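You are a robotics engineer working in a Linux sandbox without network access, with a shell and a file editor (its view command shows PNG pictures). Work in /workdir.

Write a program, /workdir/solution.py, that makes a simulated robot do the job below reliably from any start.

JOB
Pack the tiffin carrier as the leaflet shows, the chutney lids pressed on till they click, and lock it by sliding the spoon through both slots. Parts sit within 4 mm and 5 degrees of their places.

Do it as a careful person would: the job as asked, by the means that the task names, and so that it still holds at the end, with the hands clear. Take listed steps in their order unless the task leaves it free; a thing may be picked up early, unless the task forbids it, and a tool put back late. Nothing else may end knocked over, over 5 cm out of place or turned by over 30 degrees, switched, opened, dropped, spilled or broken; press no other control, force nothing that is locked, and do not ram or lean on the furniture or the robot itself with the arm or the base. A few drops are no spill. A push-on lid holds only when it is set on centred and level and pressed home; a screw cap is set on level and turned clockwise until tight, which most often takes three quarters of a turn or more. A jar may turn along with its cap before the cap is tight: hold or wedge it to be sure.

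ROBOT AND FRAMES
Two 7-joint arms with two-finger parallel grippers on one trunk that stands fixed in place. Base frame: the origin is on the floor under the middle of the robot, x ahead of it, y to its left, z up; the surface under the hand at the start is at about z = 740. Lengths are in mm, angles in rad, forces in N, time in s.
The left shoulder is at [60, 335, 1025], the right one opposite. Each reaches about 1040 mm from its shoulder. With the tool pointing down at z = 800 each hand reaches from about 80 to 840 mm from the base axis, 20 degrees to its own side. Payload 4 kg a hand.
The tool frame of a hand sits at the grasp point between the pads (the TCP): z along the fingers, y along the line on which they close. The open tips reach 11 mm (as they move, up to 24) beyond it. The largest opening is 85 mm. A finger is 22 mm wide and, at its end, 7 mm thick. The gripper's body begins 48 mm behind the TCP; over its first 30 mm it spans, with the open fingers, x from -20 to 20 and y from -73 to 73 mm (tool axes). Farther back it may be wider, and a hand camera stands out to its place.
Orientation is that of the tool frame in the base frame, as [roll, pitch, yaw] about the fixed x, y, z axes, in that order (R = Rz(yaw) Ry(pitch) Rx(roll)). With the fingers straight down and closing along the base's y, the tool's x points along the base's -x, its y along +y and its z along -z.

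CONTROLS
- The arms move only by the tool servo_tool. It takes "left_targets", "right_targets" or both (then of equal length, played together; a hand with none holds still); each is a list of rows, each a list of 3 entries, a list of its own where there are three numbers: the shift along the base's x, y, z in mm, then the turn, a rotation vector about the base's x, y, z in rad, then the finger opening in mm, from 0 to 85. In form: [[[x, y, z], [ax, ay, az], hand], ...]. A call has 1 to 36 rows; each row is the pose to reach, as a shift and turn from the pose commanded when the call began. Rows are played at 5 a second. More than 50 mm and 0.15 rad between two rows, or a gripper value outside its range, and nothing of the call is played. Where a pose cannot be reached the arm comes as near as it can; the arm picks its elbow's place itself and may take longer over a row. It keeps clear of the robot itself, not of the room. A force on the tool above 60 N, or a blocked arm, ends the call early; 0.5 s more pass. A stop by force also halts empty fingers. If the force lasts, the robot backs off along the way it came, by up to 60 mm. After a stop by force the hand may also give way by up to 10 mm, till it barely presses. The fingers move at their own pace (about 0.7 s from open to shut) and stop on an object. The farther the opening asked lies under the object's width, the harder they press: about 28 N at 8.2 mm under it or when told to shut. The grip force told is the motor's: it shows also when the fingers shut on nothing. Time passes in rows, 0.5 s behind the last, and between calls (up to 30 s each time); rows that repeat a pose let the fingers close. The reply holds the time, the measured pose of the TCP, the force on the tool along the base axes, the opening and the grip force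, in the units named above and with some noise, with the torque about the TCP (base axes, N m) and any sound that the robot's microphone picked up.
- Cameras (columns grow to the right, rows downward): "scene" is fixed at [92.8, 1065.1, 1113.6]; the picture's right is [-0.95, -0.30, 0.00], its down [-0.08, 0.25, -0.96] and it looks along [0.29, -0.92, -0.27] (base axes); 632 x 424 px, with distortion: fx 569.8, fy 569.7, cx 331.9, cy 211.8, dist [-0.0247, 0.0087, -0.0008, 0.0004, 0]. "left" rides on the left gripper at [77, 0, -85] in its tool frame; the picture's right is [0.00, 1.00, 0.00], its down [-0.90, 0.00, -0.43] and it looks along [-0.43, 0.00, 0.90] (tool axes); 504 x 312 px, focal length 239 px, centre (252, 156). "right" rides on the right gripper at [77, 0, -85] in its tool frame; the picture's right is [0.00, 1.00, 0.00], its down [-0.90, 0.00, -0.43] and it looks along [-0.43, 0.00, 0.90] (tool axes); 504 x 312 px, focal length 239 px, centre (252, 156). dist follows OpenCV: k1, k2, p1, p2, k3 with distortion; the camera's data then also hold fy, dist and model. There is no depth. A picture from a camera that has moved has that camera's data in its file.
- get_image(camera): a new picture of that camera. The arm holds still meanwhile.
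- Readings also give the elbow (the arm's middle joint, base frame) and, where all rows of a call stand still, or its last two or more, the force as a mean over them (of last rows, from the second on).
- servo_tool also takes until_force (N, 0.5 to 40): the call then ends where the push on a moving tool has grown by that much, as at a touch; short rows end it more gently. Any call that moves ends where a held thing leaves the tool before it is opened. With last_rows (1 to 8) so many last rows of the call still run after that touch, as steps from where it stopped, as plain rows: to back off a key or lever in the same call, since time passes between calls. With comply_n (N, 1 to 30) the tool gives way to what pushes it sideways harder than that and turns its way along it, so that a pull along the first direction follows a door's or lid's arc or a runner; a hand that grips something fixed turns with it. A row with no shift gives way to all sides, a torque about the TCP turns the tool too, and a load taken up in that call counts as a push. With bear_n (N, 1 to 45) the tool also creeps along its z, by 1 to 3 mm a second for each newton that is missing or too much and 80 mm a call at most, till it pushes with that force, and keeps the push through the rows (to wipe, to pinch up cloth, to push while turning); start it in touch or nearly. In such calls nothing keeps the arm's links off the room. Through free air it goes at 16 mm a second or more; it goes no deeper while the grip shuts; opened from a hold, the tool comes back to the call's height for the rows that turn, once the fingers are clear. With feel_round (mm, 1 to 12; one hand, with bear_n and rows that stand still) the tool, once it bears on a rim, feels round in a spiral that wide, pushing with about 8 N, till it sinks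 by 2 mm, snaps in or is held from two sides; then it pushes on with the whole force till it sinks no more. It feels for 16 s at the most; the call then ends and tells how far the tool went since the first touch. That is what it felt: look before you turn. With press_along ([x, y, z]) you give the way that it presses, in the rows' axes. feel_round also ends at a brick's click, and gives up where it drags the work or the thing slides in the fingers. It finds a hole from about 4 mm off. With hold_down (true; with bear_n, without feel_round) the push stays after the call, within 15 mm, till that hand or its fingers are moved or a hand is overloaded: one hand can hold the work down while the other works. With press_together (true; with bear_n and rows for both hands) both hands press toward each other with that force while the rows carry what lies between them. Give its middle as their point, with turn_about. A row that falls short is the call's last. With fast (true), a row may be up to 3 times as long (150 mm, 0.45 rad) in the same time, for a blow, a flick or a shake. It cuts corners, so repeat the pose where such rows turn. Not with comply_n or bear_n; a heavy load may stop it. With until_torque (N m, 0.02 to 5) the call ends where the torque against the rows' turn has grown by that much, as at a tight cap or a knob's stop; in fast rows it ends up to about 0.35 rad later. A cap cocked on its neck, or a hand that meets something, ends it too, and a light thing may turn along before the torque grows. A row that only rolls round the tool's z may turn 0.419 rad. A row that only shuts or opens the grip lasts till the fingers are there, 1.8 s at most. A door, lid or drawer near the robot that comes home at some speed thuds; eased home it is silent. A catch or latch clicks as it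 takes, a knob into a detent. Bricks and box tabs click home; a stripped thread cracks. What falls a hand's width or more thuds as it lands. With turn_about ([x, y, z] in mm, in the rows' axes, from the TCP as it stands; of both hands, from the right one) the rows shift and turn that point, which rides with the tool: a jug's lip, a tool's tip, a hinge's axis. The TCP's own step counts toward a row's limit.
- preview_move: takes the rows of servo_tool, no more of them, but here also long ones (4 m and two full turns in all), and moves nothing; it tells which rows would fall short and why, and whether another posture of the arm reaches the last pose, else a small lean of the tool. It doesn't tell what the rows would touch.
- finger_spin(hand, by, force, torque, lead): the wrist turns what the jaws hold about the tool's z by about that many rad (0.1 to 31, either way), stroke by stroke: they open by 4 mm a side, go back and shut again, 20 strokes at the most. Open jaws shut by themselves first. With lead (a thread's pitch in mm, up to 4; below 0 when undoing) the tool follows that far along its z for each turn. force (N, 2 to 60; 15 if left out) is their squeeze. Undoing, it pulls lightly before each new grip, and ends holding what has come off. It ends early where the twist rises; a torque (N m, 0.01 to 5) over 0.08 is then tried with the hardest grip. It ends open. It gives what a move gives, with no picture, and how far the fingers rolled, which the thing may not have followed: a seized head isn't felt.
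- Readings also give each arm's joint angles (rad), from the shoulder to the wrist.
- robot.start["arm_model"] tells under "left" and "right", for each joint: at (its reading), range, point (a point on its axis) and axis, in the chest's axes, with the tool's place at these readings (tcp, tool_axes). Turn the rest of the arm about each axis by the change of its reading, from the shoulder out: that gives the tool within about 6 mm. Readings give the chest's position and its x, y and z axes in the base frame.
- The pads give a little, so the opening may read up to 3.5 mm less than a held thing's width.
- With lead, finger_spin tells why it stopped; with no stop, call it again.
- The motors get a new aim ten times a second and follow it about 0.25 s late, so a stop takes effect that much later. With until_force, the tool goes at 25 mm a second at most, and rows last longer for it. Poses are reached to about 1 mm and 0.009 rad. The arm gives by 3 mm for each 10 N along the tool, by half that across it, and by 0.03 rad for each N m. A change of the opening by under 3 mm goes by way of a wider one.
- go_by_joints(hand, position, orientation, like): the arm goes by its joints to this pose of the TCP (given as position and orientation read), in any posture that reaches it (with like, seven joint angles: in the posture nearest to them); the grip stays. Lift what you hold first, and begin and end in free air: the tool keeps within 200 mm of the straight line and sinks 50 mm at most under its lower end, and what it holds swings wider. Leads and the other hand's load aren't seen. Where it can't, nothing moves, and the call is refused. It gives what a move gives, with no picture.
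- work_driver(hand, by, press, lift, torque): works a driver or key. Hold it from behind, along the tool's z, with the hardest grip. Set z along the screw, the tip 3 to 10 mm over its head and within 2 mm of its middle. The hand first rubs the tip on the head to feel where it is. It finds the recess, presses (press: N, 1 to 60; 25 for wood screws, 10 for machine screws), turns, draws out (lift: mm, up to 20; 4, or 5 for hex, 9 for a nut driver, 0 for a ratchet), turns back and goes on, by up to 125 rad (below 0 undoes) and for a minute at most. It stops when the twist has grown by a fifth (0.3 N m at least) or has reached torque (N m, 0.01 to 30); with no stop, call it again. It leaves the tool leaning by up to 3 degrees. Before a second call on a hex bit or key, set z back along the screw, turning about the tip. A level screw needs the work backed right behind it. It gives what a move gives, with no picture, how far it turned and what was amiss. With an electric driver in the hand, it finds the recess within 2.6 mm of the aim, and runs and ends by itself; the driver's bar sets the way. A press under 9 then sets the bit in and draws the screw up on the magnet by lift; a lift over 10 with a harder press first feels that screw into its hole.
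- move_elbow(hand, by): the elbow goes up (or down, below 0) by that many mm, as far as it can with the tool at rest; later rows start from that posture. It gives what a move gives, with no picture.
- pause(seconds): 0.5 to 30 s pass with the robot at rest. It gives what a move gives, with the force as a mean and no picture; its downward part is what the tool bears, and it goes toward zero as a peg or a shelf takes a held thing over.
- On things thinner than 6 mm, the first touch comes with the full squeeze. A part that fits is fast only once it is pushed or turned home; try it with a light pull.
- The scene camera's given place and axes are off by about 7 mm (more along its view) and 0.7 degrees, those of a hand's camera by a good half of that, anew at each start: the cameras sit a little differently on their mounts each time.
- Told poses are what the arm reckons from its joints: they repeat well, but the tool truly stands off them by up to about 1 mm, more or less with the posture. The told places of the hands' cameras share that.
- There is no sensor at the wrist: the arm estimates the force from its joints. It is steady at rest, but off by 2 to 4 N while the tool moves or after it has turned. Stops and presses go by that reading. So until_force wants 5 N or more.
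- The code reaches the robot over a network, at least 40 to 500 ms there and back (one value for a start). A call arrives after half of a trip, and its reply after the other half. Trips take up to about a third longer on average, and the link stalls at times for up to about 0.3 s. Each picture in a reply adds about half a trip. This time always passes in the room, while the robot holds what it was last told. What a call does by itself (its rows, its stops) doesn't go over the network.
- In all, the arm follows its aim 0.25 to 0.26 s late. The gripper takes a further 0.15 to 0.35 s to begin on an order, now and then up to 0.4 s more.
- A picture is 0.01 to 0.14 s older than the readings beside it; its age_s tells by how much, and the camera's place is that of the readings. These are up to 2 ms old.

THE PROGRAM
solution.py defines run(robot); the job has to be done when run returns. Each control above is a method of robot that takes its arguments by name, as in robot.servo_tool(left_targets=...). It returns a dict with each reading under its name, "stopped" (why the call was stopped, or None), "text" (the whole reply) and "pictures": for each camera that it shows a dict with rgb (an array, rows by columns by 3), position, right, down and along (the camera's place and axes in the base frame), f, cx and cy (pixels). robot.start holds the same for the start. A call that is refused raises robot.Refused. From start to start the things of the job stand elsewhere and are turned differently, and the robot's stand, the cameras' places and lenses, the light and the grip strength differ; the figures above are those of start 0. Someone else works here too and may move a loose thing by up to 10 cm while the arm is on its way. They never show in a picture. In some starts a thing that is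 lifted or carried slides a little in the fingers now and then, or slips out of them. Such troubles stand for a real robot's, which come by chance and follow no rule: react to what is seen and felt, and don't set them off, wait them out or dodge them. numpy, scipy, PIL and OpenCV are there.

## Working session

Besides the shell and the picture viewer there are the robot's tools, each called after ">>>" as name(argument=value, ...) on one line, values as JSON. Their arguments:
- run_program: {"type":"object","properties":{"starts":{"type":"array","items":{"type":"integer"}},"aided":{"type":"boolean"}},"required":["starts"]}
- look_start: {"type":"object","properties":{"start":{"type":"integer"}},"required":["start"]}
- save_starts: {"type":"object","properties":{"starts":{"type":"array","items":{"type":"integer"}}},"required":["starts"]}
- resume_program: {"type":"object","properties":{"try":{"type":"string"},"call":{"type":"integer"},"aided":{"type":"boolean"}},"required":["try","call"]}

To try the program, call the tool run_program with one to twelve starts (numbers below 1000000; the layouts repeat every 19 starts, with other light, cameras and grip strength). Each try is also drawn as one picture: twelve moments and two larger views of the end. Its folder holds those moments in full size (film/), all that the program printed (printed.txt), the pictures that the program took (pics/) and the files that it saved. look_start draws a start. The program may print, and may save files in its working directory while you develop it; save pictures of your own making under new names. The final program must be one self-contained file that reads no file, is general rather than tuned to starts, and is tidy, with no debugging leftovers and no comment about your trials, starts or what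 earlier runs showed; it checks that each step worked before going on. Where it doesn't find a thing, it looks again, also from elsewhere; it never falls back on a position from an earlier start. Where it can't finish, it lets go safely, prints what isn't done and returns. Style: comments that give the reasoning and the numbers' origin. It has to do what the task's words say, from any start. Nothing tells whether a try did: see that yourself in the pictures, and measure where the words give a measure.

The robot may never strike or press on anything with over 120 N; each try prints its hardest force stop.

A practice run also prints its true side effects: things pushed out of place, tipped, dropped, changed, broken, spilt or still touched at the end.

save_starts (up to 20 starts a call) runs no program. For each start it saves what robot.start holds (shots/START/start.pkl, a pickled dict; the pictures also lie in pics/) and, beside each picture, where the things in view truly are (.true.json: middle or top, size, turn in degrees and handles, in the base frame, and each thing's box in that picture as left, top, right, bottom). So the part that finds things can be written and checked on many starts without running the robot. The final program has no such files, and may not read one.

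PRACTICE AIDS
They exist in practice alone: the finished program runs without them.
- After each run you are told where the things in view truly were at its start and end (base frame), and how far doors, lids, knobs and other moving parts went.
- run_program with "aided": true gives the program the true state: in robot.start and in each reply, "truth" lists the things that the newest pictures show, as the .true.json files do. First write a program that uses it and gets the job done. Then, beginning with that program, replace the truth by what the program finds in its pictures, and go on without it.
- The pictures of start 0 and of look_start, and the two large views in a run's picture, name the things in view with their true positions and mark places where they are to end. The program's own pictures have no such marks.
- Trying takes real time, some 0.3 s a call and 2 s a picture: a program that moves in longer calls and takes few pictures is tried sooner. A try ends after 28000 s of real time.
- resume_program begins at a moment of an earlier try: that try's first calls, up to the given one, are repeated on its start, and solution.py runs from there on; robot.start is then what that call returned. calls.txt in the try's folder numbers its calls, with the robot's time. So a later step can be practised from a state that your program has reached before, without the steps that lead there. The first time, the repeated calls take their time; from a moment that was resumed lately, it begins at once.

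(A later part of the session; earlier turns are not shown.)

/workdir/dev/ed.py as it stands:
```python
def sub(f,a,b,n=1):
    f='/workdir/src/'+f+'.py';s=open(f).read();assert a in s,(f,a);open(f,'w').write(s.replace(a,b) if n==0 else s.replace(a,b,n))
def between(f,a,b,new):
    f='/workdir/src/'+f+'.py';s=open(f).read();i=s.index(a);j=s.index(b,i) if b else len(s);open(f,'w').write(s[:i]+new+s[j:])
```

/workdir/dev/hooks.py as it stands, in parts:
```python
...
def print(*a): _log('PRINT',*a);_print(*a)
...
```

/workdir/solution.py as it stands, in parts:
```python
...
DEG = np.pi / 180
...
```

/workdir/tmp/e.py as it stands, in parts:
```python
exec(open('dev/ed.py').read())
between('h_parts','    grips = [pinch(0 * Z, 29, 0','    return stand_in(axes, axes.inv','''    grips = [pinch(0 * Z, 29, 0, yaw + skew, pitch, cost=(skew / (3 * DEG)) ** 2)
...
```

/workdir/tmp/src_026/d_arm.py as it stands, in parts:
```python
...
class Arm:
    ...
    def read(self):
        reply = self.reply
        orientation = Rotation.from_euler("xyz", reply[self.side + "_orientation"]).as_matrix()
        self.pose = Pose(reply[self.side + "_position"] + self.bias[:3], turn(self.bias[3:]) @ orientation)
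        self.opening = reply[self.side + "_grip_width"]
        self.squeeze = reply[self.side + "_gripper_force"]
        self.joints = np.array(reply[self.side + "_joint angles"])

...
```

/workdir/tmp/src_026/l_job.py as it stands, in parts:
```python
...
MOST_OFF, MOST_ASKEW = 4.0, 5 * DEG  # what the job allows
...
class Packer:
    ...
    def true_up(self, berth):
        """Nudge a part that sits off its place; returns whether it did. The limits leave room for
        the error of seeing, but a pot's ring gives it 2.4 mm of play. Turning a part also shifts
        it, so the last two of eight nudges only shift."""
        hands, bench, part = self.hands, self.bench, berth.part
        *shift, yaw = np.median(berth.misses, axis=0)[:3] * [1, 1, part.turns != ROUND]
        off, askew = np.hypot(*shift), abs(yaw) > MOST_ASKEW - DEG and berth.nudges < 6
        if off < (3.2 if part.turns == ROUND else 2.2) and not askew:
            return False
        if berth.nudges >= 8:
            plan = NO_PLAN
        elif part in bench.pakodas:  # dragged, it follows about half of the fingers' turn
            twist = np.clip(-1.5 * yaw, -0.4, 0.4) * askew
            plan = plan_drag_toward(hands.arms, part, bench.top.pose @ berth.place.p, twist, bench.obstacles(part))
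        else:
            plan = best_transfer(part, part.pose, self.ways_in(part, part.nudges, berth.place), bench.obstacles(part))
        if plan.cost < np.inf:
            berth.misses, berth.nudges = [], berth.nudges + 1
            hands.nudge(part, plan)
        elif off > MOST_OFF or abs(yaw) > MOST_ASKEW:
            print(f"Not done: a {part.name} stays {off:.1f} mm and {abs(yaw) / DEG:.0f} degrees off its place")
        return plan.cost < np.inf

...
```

```bash
cd /workdir && sed -n 1,135p src/j_plan.py
```

```text
# ---------------------------------------------------------------- planning

HOVER = 50.0  # the last look is taken this far above a grip or a place

# `take` is the hand's pose in the part's axes, `goal` the part's pose where it is let go.
Plan = namedtuple("Plan", "cost arm grip take goal")
NO_PLAN = Plan(np.inf, None, None, None, None)


def crowding(arm, hand, width, obstacles, lift):
    """The cost of a hand pose: 0 with room to spare, infinite if blocked or out of reach."""
    if not (arm.reaches(hand) and arm.reaches(hand + lift * Z)):
        return np.inf
    room = clearance(hand, width + 5, obstacles)
    stretched = not arm.reaches(hand.at_height(TABLE + UPRIGHT_TOP + HOVER))  # it could not pass over the frame here
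    return 24 / room - 2 + 10 * stretched if room > 0.8 else np.inf


def nearby(points, p):
    return points[apart(points, p) < 120 + 0.9 * (points[:, 2] - TABLE)]


def lift_at(p, obstacles):
    """How far the hand has to rise from a point to get away."""
    return max(obstacles[apart(obstacles, p) < 120, 2].max(initial=0) + 30 - p[2], HOVER + 20)


def ways_to_take(arm, part, pose, grip, obstacles):
    """(cost, hand pose in the part's axes) for each way to apply a grip."""
    floor = TABLE if pose.p[2] + part.bottom < TRAY - 2 else TRAY
    if lowest(pose @ grip.hand, grip.width) < floor:
        return [(np.inf, grip.hand)]
    changes = [failed.hand.inv @ grip.hand for failed in part.failed_grips]
    distrust = sum(12 * np.exp(-np.linalg.norm(turn_vector(change.R)) / 0.3 - abs(change.p[2]) / 3)
                   for change in changes)
    takes = [spin @ grip.hand for spin in part.spins]
    return [(distrust + crowding(arm, pose @ take, grip.width, obstacles, HOVER + 20), take) for take in takes]


def ways_to_put(arm, part, grips, places, obstacles, finger_floor=0.0):
    """For each grip that serves: its cost, the grip, and its (cost, part pose) choices.

    The fingers stay above `finger_floor`; the part drops what is then left of the way.
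    """
    obstacles, found = nearby(obstacles, places[0].p), []
    lift = lift_at(places[0].p, obstacles)
    for grip in grips:
        if found and grip.cost > min(entry[0] for entry in found) + 12:
            break
        drop = max(0, finger_floor - lowest(places[0] @ grip.hand, grip.width))
        goals = [place @ spin + drop * Z for place in places for spin in part.spins]
        goals = [(crowding(arm, goal @ grip.hand, grip.width, obstacles, lift), goal) for goal in goals]
        goals = [(grip.cost + cost + drop ** 2 / 8, goal) for cost, goal in goals if cost < np.inf]
        if goals:
            found.append((min(cost for cost, _ in goals), grip, goals))
    return sorted(found, key=lambda entry: entry[0])


def plan_transfer(arm, part, pose, puts, obstacles):
    """The cheapest way for one arm to take the part at `pose` to one of `puts`."""
    obstacles = nearby(obstacles, pose.p)
    best = NO_PLAN
    for least, grip, goals in puts:
        if least >= best.cost:
            break
        takes = [(cost, take, arm.winding(pose @ take))
                 for cost, take in ways_to_take(arm, part, pose, grip, obstacles) if least + cost < best.cost]
        for put_cost, goal in goals if takes else ():
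            winding = arm.winding(goal @ grip.hand)
            for take_cost, take, first_winding in takes:
                cost = take_cost + put_cost + 0.3 * abs(winding - first_winding)
                if cost < best.cost and not arm.passes(pose @ take + 100 * Z, goal @ grip.hand + 100 * Z):
                    cost += 20
                if cost < best.cost:
                    best = Plan(cost, arm, grip, take, goal @ grip.hand @ take.inv)
    return best


def best_transfer(part, pose, puts, obstacles):
    return min((plan_transfer(arm, part, pose, puts[arm], obstacles) for arm in puts), key=lambda plan: plan.cost)


def plan_drag(arms, part, shift, twist, obstacles):
    """The easiest way to set the shut fingers on top of a part and move it along. Friction alone
    barely does that, so the tips' leading edge goes behind its crest, or they lean the way they go."""
    points, obstacles = part.pose @ part.surface, nearby(obstacles, part.pose.p)
    height, ahead = points[:, 2].max(), unit(shift)
    crest = np.array([*points[points[:, 2] > height - 3.5, :2].mean(0), height])
    goal, plans = Pose(part.pose.p + shift, turn(Z * twist) @ part.pose.R), [NO_PLAN]
    lift = lift_at(crest, obstacles)
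    for yaw, pitch, x, y in itertools.product(angles(180, 20)[1:], angles(20, 5), (-1, 0, 1), (-1, 0, 1)):
        back, facing_ahead = (5.5, unit(np.array([x, y, 0]))) if x or y else (0, 3 * Z)
        hand = hand_pose(crest - back * ahead, yaw, pitch) @ Pose((-11 * x, -7.5 * y, -tip_reach(0)))
        purchase = hand.R @ facing_ahead @ ahead
        if purchase < 0.5 or lowest(hand, 0) < height - 4.5:  # the dividers' tops are 9 below the crest
            continue
        grip = Grip(lean_cost(pitch, 0) + 40 * abs(1 - purchase) + 4 * (not back), part.pose.inv @ hand, 0)
        for arm in arms:
            cost = sum(crowding(arm, pose, -4, obstacles, lift) for pose in (hand, goal @ grip.hand))
            cost += 0.3 * abs(arm.winding(hand) - arm.winding(arm.pose)) + apart(arm.pose.p, crest) / 200
            plans.append(Plan(cost + grip.cost, arm, grip, grip.hand, goal))
    return min(plans, key=lambda plan: plan.cost)


def plan_drag_toward(arms, part, point, twist, obstacles):
    """A drag straight to a point or, where the hand has no room for that, at an angle."""
    for veer in (0, 0.6, -0.6, 0.9, -0.9):
        shift = turn(Z * veer) @ (point - part.pose.p) * [1, 1, 0] * np.cos(veer)
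        plan = plan_drag(arms, part, shift, twist, obstacles)
        if plan.cost < 45:
            break
    return plan


def way_out(bench, part):
    """The short straight shift that gives a hemmed-in part the most room, never toward the table's
    edge. It is zero if no shift is worth its length."""
    def worth(shift):
        gaps = [apart(obstacles, p + share * shift).min() - part.radius for share in np.linspace(0, 1, 9)]
        return gaps[-1] - apart(shift, 0) / 5 - 10 * max(0, min(gaps[0], 2) - min(gaps))

    p, obstacles = part.pose.p, bench.obstacles(part)
    shifts = [way * level(angle) for way in (0, 8, 14, 20, 28) for angle in angles(180, 15)]
    return max((shift for shift in shifts if bench.on_brink(p + shift) <= bench.on_brink(p)), key=worth)


def room_to_take(bench, part, plan):
    if plan.cost == np.inf:
        return 0.0
    return clearance(part.pose @ plan.take, plan.grip.width + 5, bench.obstacles(part))


def free_spots(bench, part, count=4):
    """Roomy places on the white tray, which lies between the arms."""
    spots = bench.trays[WHITE_TRAY] @ [(x, y, 4) for x in range(-90, 91, 10) for y in range(-100, 101, 10)]
```

View /workdir/runs/026_start105/film.png

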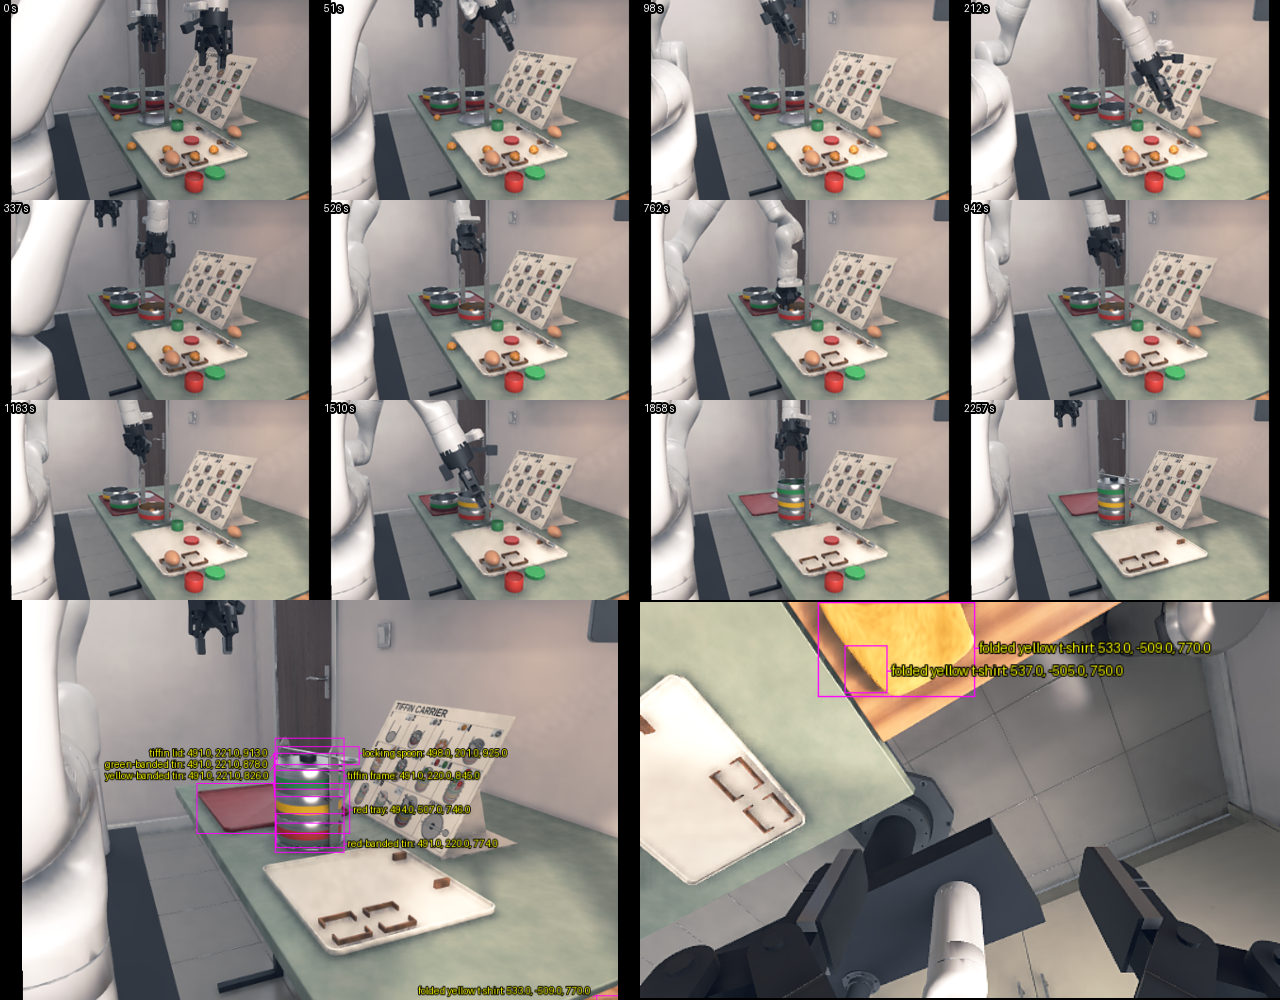

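```bash
cd /workdir && ls runs/026_start105 | grep -v pkl; ls runs/026_start105/pics | head -5; ls runs/026_start105/pics | wc -l; head -c 900 runs/026_start105/pics/$(ls runs/026_start105/pics | grep json | sed -n 30p); echo; sed -n 1,6p runs/026_start105/calls.txt | cut -c1-200; ls runs/018_start*/ -d; ls runs/018_start57/pics | head -4; cat dev/t72.py
```

```text
calls.txt
film
film.png
log.txt
pics
printed.txt
solution.py
000_left.json
000_left.png
000_right.json
000_right.png
000_scene.json
360
{"position": [398.7, -252.3, 994.4], "right": [-0.9653, -0.2612, 0.0012], "down": [-0.2612, 0.9653, -0.0023], "along": [-0.0005, -0.0025, -1.0], "f": 239.3, "cx": 252.0, "cy": 156.0, "age_s": 0.105}
1 2.0 s servo_tool
2 3.7 s servo_tool
3 4.9 s pause
4 7.1 s servo_tool
5 9.0 s servo_tool
6 10.9 s servo_tool
runs/018_start68/
runs/018_start69/
runs/018_start70/
runs/018_start71/
runs/018_start72/
runs/018_start73/
runs/018_start74/
runs/018_start75/
runs/018_start76/
runs/018_start77/
runs/018_start78/
runs/018_start79/
import re,glob,sys,numpy as np
E={}
for f in sorted(glob.glob(f'/workdir/runs/{sys.argv[1]}/log.txt')):
    L=open(f).read().split('\n');o=[]
    for tin in ('red','yellow','green'):
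        R=[np.array(re.findall(r'\((-?[\d.]+),(-?[\d.]+) (-?\d+)d t(\d+)\|(-?[\d.]+),(-?[\d.]+) (-?\d+)',L[i+1]),float) for i,l in enumerate(L) if 'MEASURED' in l and f'REL {tin}' in L[i+1]]
        if not R: continue
        E.setdefault(tin,[]).append(R[0]);s=lambda A:f"{np.hypot(A[:,0],A[:,1]).max():.1f}"+(f"/{abs(A[:,2]).max():.0f}d/t{A[:,3].max():.0f}" if tin!='green' else '')
        o.append(f'{tin[0]} {s(R[0])}'+(f' >{len(R)-1}> {s(R[-1])}' if len(R)>1 else ''))
    print(f[14:-8],'; '.join(o),'nudges',sum('NUDGED' in l for l in L),'snaps',sum('SOUND' in l and 'snap' in l for l in L))
np.set_printoptions(precision=1,suppress=True)
for k in E:
    A=np.concatenate(E[k]);A=A[(A[:,3]<10)];D=A[:,4:]-A[:,:3];print(k,'true',np.median(A[:,:3],0),np.percentile(abs(A[:,:3]),68,0),'err',np.median(D,0),np.percentile(abs(D),68,0),abs(D).max(0))ls: cannot access 'runs/018_start57/pics': No such file or directory
```

```bash
cd /workdir && cat > dev/t80.py <<'E'
import re,glob,sys,numpy as np
np.set_printoptions(precision=1,suppress=True,linewidth=200)
for tin in ('red','yellow'):
    ALL=[];FIN=[];N=[]
    for f in sorted(glob.glob('/workdir/runs/02[16]*/log.txt')):
        L=open(f).read().split('\n')
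        R=[np.array(re.findall(r'\((-?[\d.]+),(-?[\d.]+) (-?\d+)d t(\d+)\|(-?[\d.]+),(-?[\d.]+) (-?\d+)',L[i+1]),float) for i,l in enumerate(L) if 'MEASURED' in l and f'REL {tin}' in L[i+1]]
        if not R: continue
        FIN.append(R[-1]);ALL+=R
        for k,r in enumerate(R[-1]):
            if r[3]<10 and (abs(r[2])>=4 or abs(r[2]-r[6])>=3): print(' ',f[14:-8],tin,k,r)
        for a,b in zip(R,R[1:]):
            if len(a)==len(b): N+=[(p[2],q[2],np.hypot(*p[:2]),np.hypot(*q[:2])) for p,q in zip(a,b) if abs(p[6])>=4 and p[3]<10 and abs(p[2])<12 and abs(p[:3]-q[:3]).max()>0]
    F=np.concatenate(FIN);F=F[(F[:,3]<10)&(abs(F[:,2])<20)]
    print(tin,len(F),'true |yaw|',np.bincount(abs(F[:,2]).astype(int)),'seen',np.bincount(abs(F[:,6]).astype(int)),'err',np.bincount(abs(F[:,6]-F[:,2]).astype(int)),'mean err',(F[:,6]-F[:,2]).mean().round(2),'off',np.histogram(np.hypot(F[:,0],F[:,1]),[0,1,2,2.5,3,3.5,4,9])[0])
    print(' yaw nudges',[(int(a),int(b)) for a,b,_,_ in N])
E
python dev/t80.py; for s in 104 108; do grep -B6 -A3 "wound" runs/026_start$s/log.txt | cut -c1-150; echo; done; grep "NUDGED\|MEASURED" runs/026_start105/log.txt | cut -c1-230
```

```text
  021_start4 red 5 [  0.2   1.  -55.    0.    0.2   1.4   1. ]
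  021_start5 red 2 [-0.1 -1.7 -6.   0.  -0.7 -0.6 -4. ]
  021_start5 red 5 [ 1.   0.3 -4.   0.   0.9  1.4 -4. ]
  021_start71 red 2 [-0.3 -0.3 -6.   0.  -0.6  0.5 -3. ]
  021_start76 red 3 [-0.3  0.3 -3.   0.  -0.3  0.4  0. ]
  021_start88 red 5 [ 1.  -0.2 -2.   0.   0.4 -0.6  1. ]
  021_start92 red 0 [-0.9  0.7  2.   0.  -0.5  1.1 -1. ]
  021_start92 red 1 [ 2.3  1.2  2.   0.   1.3  1.4 -1. ]
  021_start92 red 2 [-0.3 -0.5 -4.   0.  -1.3  0.1 -3. ]
  021_start92 red 3 [ 1.5 -0.8  4.   0.   1.  -0.4  3. ]
  021_start92 red 5 [ 1.1 -0.1 -3.   0.   1.2  0.2 -0. ]
  026_start101 red 5 [ 0.3 -1.2  1.   0.  -0.3 -0.4  4. ]
  026_start103 red 5 [ 2.   1.  -4.   0.   1.3  1.2 -3. ]
  026_start108 red 0 [ 0.5  2.2  2.   0.   0.7  1.1 -1. ]
  026_start108 red 1 [0.4 1.6 4.  0.  0.2 2.1 3. ]
red 141 true |yaw| [42 48 30 14  5  0  2] seen [33 50 30 21  7] err [43 67 23  8] mean err -0.33 off [51 70  7 10  3  0  0]
 yaw nudges [(-6, -5), (-3, -2), (-5, 1), (-2, -2), (-4, 1), (6, 2), (2, 1), (7, 3), (-3, -1), (-2, -1), (4, 2), (-5, -3), (-5, -4), (-4, -3), (-3, -1), (-1, 2), (-6, -2), (-4, -4), (-4, -2), (-2, 0), (5, 1), (7, 2), (-7, -4), (-6, -3), (8, 4), (-4, 0), (4, 4), (-3, 0), (4, 3), (3, 2), (2, 2), (-3, -4), (-4, 0), (-2, 2), (5, 0), (-2, -2), (-6, -4), (-4, -2), (-2, 2), (-5, 5), (5, 0)]
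  021_start4 yellow 1 [ 2.1 -0.9  4.   2.   1.2 -0.3  3. ]
yellow 48 true |yaw| [15 17 10  5  1] seen [22 15  5  4  2] err [20 25  3] mean err -0.1 off [15 26  7  0  0  0  0]
 yaw nudges [(3, 0), (4, 0), (5, -1), (4, -1), (-6, -2), (6, 2), (-5, 0), (-2, 0), (4, 0)]
1126s c632 ELBOW [ 1.7 -0.3  2.4  1.9 -0.2  1.3  2.3]
1129s c636 look v094_l_look_from__look [326.9 453.3 972.4] [ 90 -26   0] w 85.2 q3 2.4
1129s c636   sight green tin 0.57 [324.9 419.7 744. ] yaw -89.9 tilt 0.0 moved [-1.8 -0.6  0. ] [ 0.  -0.   0.1] err [ 0.9 -0.3  0. ] yaw 0.1 ttilt 0 
1129s c636 INSPECTED green tin err [ 0.9 -0.3  0. ] yaw 0.1 ttilt 0 dip -0.0
1129s c636 PLAN green tin left direct 0.0 [180   0   0] goal [406.  211.1 850. ] [ 0.  66.  52.2] room 12.0 0.0s real 1897
1133s c638 ELBOW [ 2.3 -0.3  2.5  2.1  0.3  0.8  1.6]
1133s c638 PRINT the left arm has wound itself up
1154s c648 look v095_l_overview__look [ 467.4  154.8 1069.8] [180 -25   0] w 85.2 q3 -0.4
1158s c651 look v096_l_overview__look [ 467.4  465.3 1070.3] [-180  -26    0] w 85.2 q3 0.2
1161s c654 look v097_l_overview__look [ 422.4  305.3 1094.7] [-180    0    0] w 85.2 q3 -0.1

945s c490 ELBOW [ 2.  -0.4  2.9  1.6 -0.3  1.4  2.3]
949s c494 look v075_l_look_from__look [350.8 565.8 972. ] [105 -25   0] w 84.8 q3 2.8
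949s c494   sight yellow tin 0.60 [357.7 535.  744. ] yaw -87.7 tilt 0.0 moved [-1.6  1.3  0. ] [ 0.  -0.   0.2] err [-0.3 -1.   0. ] yaw 0.3 ttilt 0 
949s c494 INSPECTED yellow tin err [-0.3 -1.   0. ] yaw 0.3 ttilt 0 dip -0.0
949s c494 PLAN yellow tin left direct 0.0 [0 0 0] goal [412.3 180.4 798. ] [ 0.  66.  52.2] room 12.0 0.0s real 1584
957s c496 ELBOW [ 2.4 -0.5  2.9  1.9  0.2  0.7 -1.2]
957s c496 PRINT the left arm has wound itself up
979s c506 look v076_l_overview__look [ 466.8  154.6 1070.3] [-180  -25    0] w 84.8 q3 -0.4
984s c509 look v077_l_overview__look [ 467.5  464.6 1070.5] [180 -26   0] w 84.8 q3 0.2
988s c512 look v078_l_overview__look [ 422.9  306.2 1094.6] [-180    0    0] w 84.8 q3 -0.1

743s c373 MEASURED [-0.3  1.7  0.1 38.7] [-0.9  2.   1.9 39.5] [-1.4  4.   9.7 33.1] [-1.7  1.5  0.5 38.3] [-2.9 -1.6 -3.3 32.2] [-0.1  1.2 -6.2 37.2]
743s c373 NUDGED pakoda [1.4 4.  0. ] -14.5 [-71  20   0] 9.8
774s c387 NUDGED pakoda [-1.8 -1.4  0. ] 0.0 [78 20  0] 8.1
826s c410 NUDGED pakoda [2.1 2.6 0. ] 0.0 [-159    5    0] 3.5
870s c430 NUDGED pakoda [-0.5  1.1  0. ] 9.3 [ 5 -5  0] 5.9
948s c477 MEASURED [-0.3  1.7  0.3 41.3] [-1.   2.   1.8 40.8] [ 1.   1.1  6.3 35.7] [ 1.7 -0.1 -2.2 40.8] [-0.  -0.6 -5.4 43.4] [-0.8 -3.7  1.4 51. ]
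948s c477 NUDGED pakoda [2.1 0.7 0. ] 0.0 [77 20  0] 4.4
988s c497 NUDGED pakoda [1.5 0.3 0. ] -9.5 [-88  20   0] 26.2
1016s c511 NUDGED pakoda [-0.2  0.6  0. ] 8.1 [-177    0    0] 5.1
1057s c531 NUDGED pakoda [ 0.6 -3.7  0. ] 0.0 [-3  0  0] 4.4
1128s c574 MEASURED [-0.3  1.8  0.3 41.3] [ 0.2 -0.2  0.3 38.8] [ 0.9  0.1  5.2 33.3] [ 1.7 -0.1 -1.5 43.2] [-0.6  0.7 -0.2 38.9] [ 0.3 -1.  -1.3 41.8]
1128s c574 NUDGED pakoda [0.7 0.  0. ] -7.9 [ 73 -20   0] 30.9
1196s c613 MEASURED [-0.3  1.8  0.1 42. ] [ 0.2 -0.2  0.7 39.7] [ 1.3 -0.6  5.7 39.7] [ 1.6 -0.1 -1.1 44.1] [-0.6  0.8 -1.2 41.4] [ 0.4 -1.  -1.6 43.4]
1196s c613 NUDGED pakoda [-0.2 -1.2  0. ] -8.6 [-67  20   0] 33.7
1282s c658 MEASURED [-0.3  1.8  0.1 42. ] [ 0.1 -0.2  0.7 39.7] [ 2.5  0.6  4.  35.6] [ 1.6 -0.1 -1.1 43.5] [-0.6  0.7 -1.4 41.8] [ 0.4 -1.  -1.5 42.7]
1282s c658 NUDGED pakoda [2.1 0.3 0. ] -6.0 [-86  20   0] 26.9
1358s c697 MEASURED [-0.3  1.8  0.1 42. ] [ 0.1 -0.2  0.4 41.1] [ 2.4 -0.8  3.2 43. ] [ 1.6 -0.1 -0.7 43.5] [-0.6  0.7 -1.2 42.3] [ 0.4 -1.  -1.3 42.4]
1358s c697 NUDGED pakoda [-0.  -2.1  0. ] 0.0 [-105   20    0] 35.2
1439s c737 MEASURED [-0.3  1.8  0.  42. ] [ 0.1 -0.2  0.1 42.4] [ 1.7  0.2  4.2 37.6] [ 1.6 -0.1 -0.7 44.1] [-0.6  0.7 -1.2 42.7] [ 0.4 -1.  -1.3 42.4]
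1737s c905 MEASURED [ 0.9  0.5 -0.6 23.4] [ 1.9  0.4  1.  19. ]
1941s c1033 MEASURED [ 1.   0.3 89.5 41.2] [-1.7  0.4 74.9 58.5]
```

```bash
cd /workdir && grep "NUDGED pak\|MEASURED.*\].*\].*\]" runs/021_start5/log.txt | cut -c1-200 | tail -6; python - <<'E'
exec(open('dev/ed.py').read())
between('l_job','        """Nudge a part that sits off','        hands, bench, part = self.hands, self.bench, berth.part','''        """Nudge a part that sits off its place; returns whether it did. The limits leave room for
        the error of seeing, but a pot's ring gives it 2.4 mm of play, and a part that is hard to
        turn is given more leeway. Turning also shifts it, so the last two of ten nudges only shift."""
''')
sub('l_job','abs(yaw) > MOST_ASKEW - DEG and berth.nudges < 6','abs(yaw) > (3 + berth.nudges / 5) * DEG and berth.nudges < 8')
sub('l_job','        if berth.nudges >= 8:','        if berth.nudges >= 10:')
E
sed -n '/def has_toppled/,/def fill/p' src/l_job.py; cat src/*.py > solution.py; python -m pyflakes solution.py; awk 'length>120' solution.py; python -c "
import solution; print('ok', solution.run)"; grep -n -i "truth\|pickle\|open(\|debug\|TODO\|trial\|earlier" solution.py; md5sum solution.py; rm -rf tmp/src_027; cp -r src tmp/src_027
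```

```text
1113s c592 NUDGED pakoda [-1.8  1.7  0. ] 0.0 [86 20  0] 22.0
1159s c612 NUDGED pakoda [1.4 2.  0. ] 0.0 [-115   10    0] 3.8
1230s c656 MEASURED [-0.4  1.5  0.6] [2.6 0.1 5.4] [-0.8 -0.6 -3.5] [ 2.7 -1.5 -0.7] [-0.2 -0.  -2.8] [ 0.8  1.4 -3.9]
1230s c656 NUDGED pakoda [-2.  -0.9  0. ] -8.1 [98 15  0] 37.5
1261s c670 NUDGED pakoda [2.8 1.4 0. ] 0.0 [-176  -20    0] 44.6
1330s c711 MEASURED [-0.4  1.5  0.6] [1.7 0.7 3. ] [-0.7 -0.6 -3.5] [ 1.8 -0.1 -1.5] [-0.3 -0.1 -2.8] [ 0.9  1.4 -3.9]
    def has_toppled(self, berth, views):
        if berth.part not in self.bench.pakodas or np.median(berth.misses, axis=0)[3] < UPRIGHT_GAP:
            return False
        return toppling(views, berth.part.pose @ PAKODA_MIDDLE, 1.2) is not None

    def true_up(self, berth):
        """Nudge a part that sits off its place; returns whether it did. The limits leave room for
        the error of seeing, but a pot's ring gives it 2.4 mm of play, and a part that is hard to
        turn is given more leeway. Turning also shifts it, so the last two of ten nudges only shift."""
        hands, bench, part = self.hands, self.bench, berth.part
        *shift, yaw = np.median(berth.misses, axis=0)[:3] * [1, 1, part.turns != ROUND]
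        off, askew = np.hypot(*shift), abs(yaw) > (3 + berth.nudges / 5) * DEG and berth.nudges < 8
        if off < (3.2 if part.turns == ROUND else 2.2) and not askew:
            return False
        if berth.nudges >= 10:
            plan = NO_PLAN
        elif part in bench.pakodas:  # dragged, it follows about half of the fingers' turn
            twist = np.clip(-1.5 * yaw, -0.4, 0.4) * askew
            plan = plan_drag_toward(hands.arms, part, bench.top.pose @ berth.place.p, twist, bench.obstacles(part))
        else:
            plan = best_transfer(part, part.pose, self.ways_in(part, part.nudges, berth.place), bench.obstacles(part))
        if plan.cost < np.inf:
            berth.misses, berth.nudges = [], berth.nudges + 1
            hands.nudge(part, plan)
        elif off > MOST_OFF or abs(yaw) > MOST_ASKEW:
            print(f"Not done: a {part.name} stays {off:.1f} mm and {abs(yaw) / DEG:.0f} degrees off its place")
        return plan.cost < np.inf

    def fill(self, berths):
ok <function run at 0x7f29c1229760>
abecbafa3ecb77a016c198d0efe8fc63  solution.py
python3.13: No module named pyflakes
```

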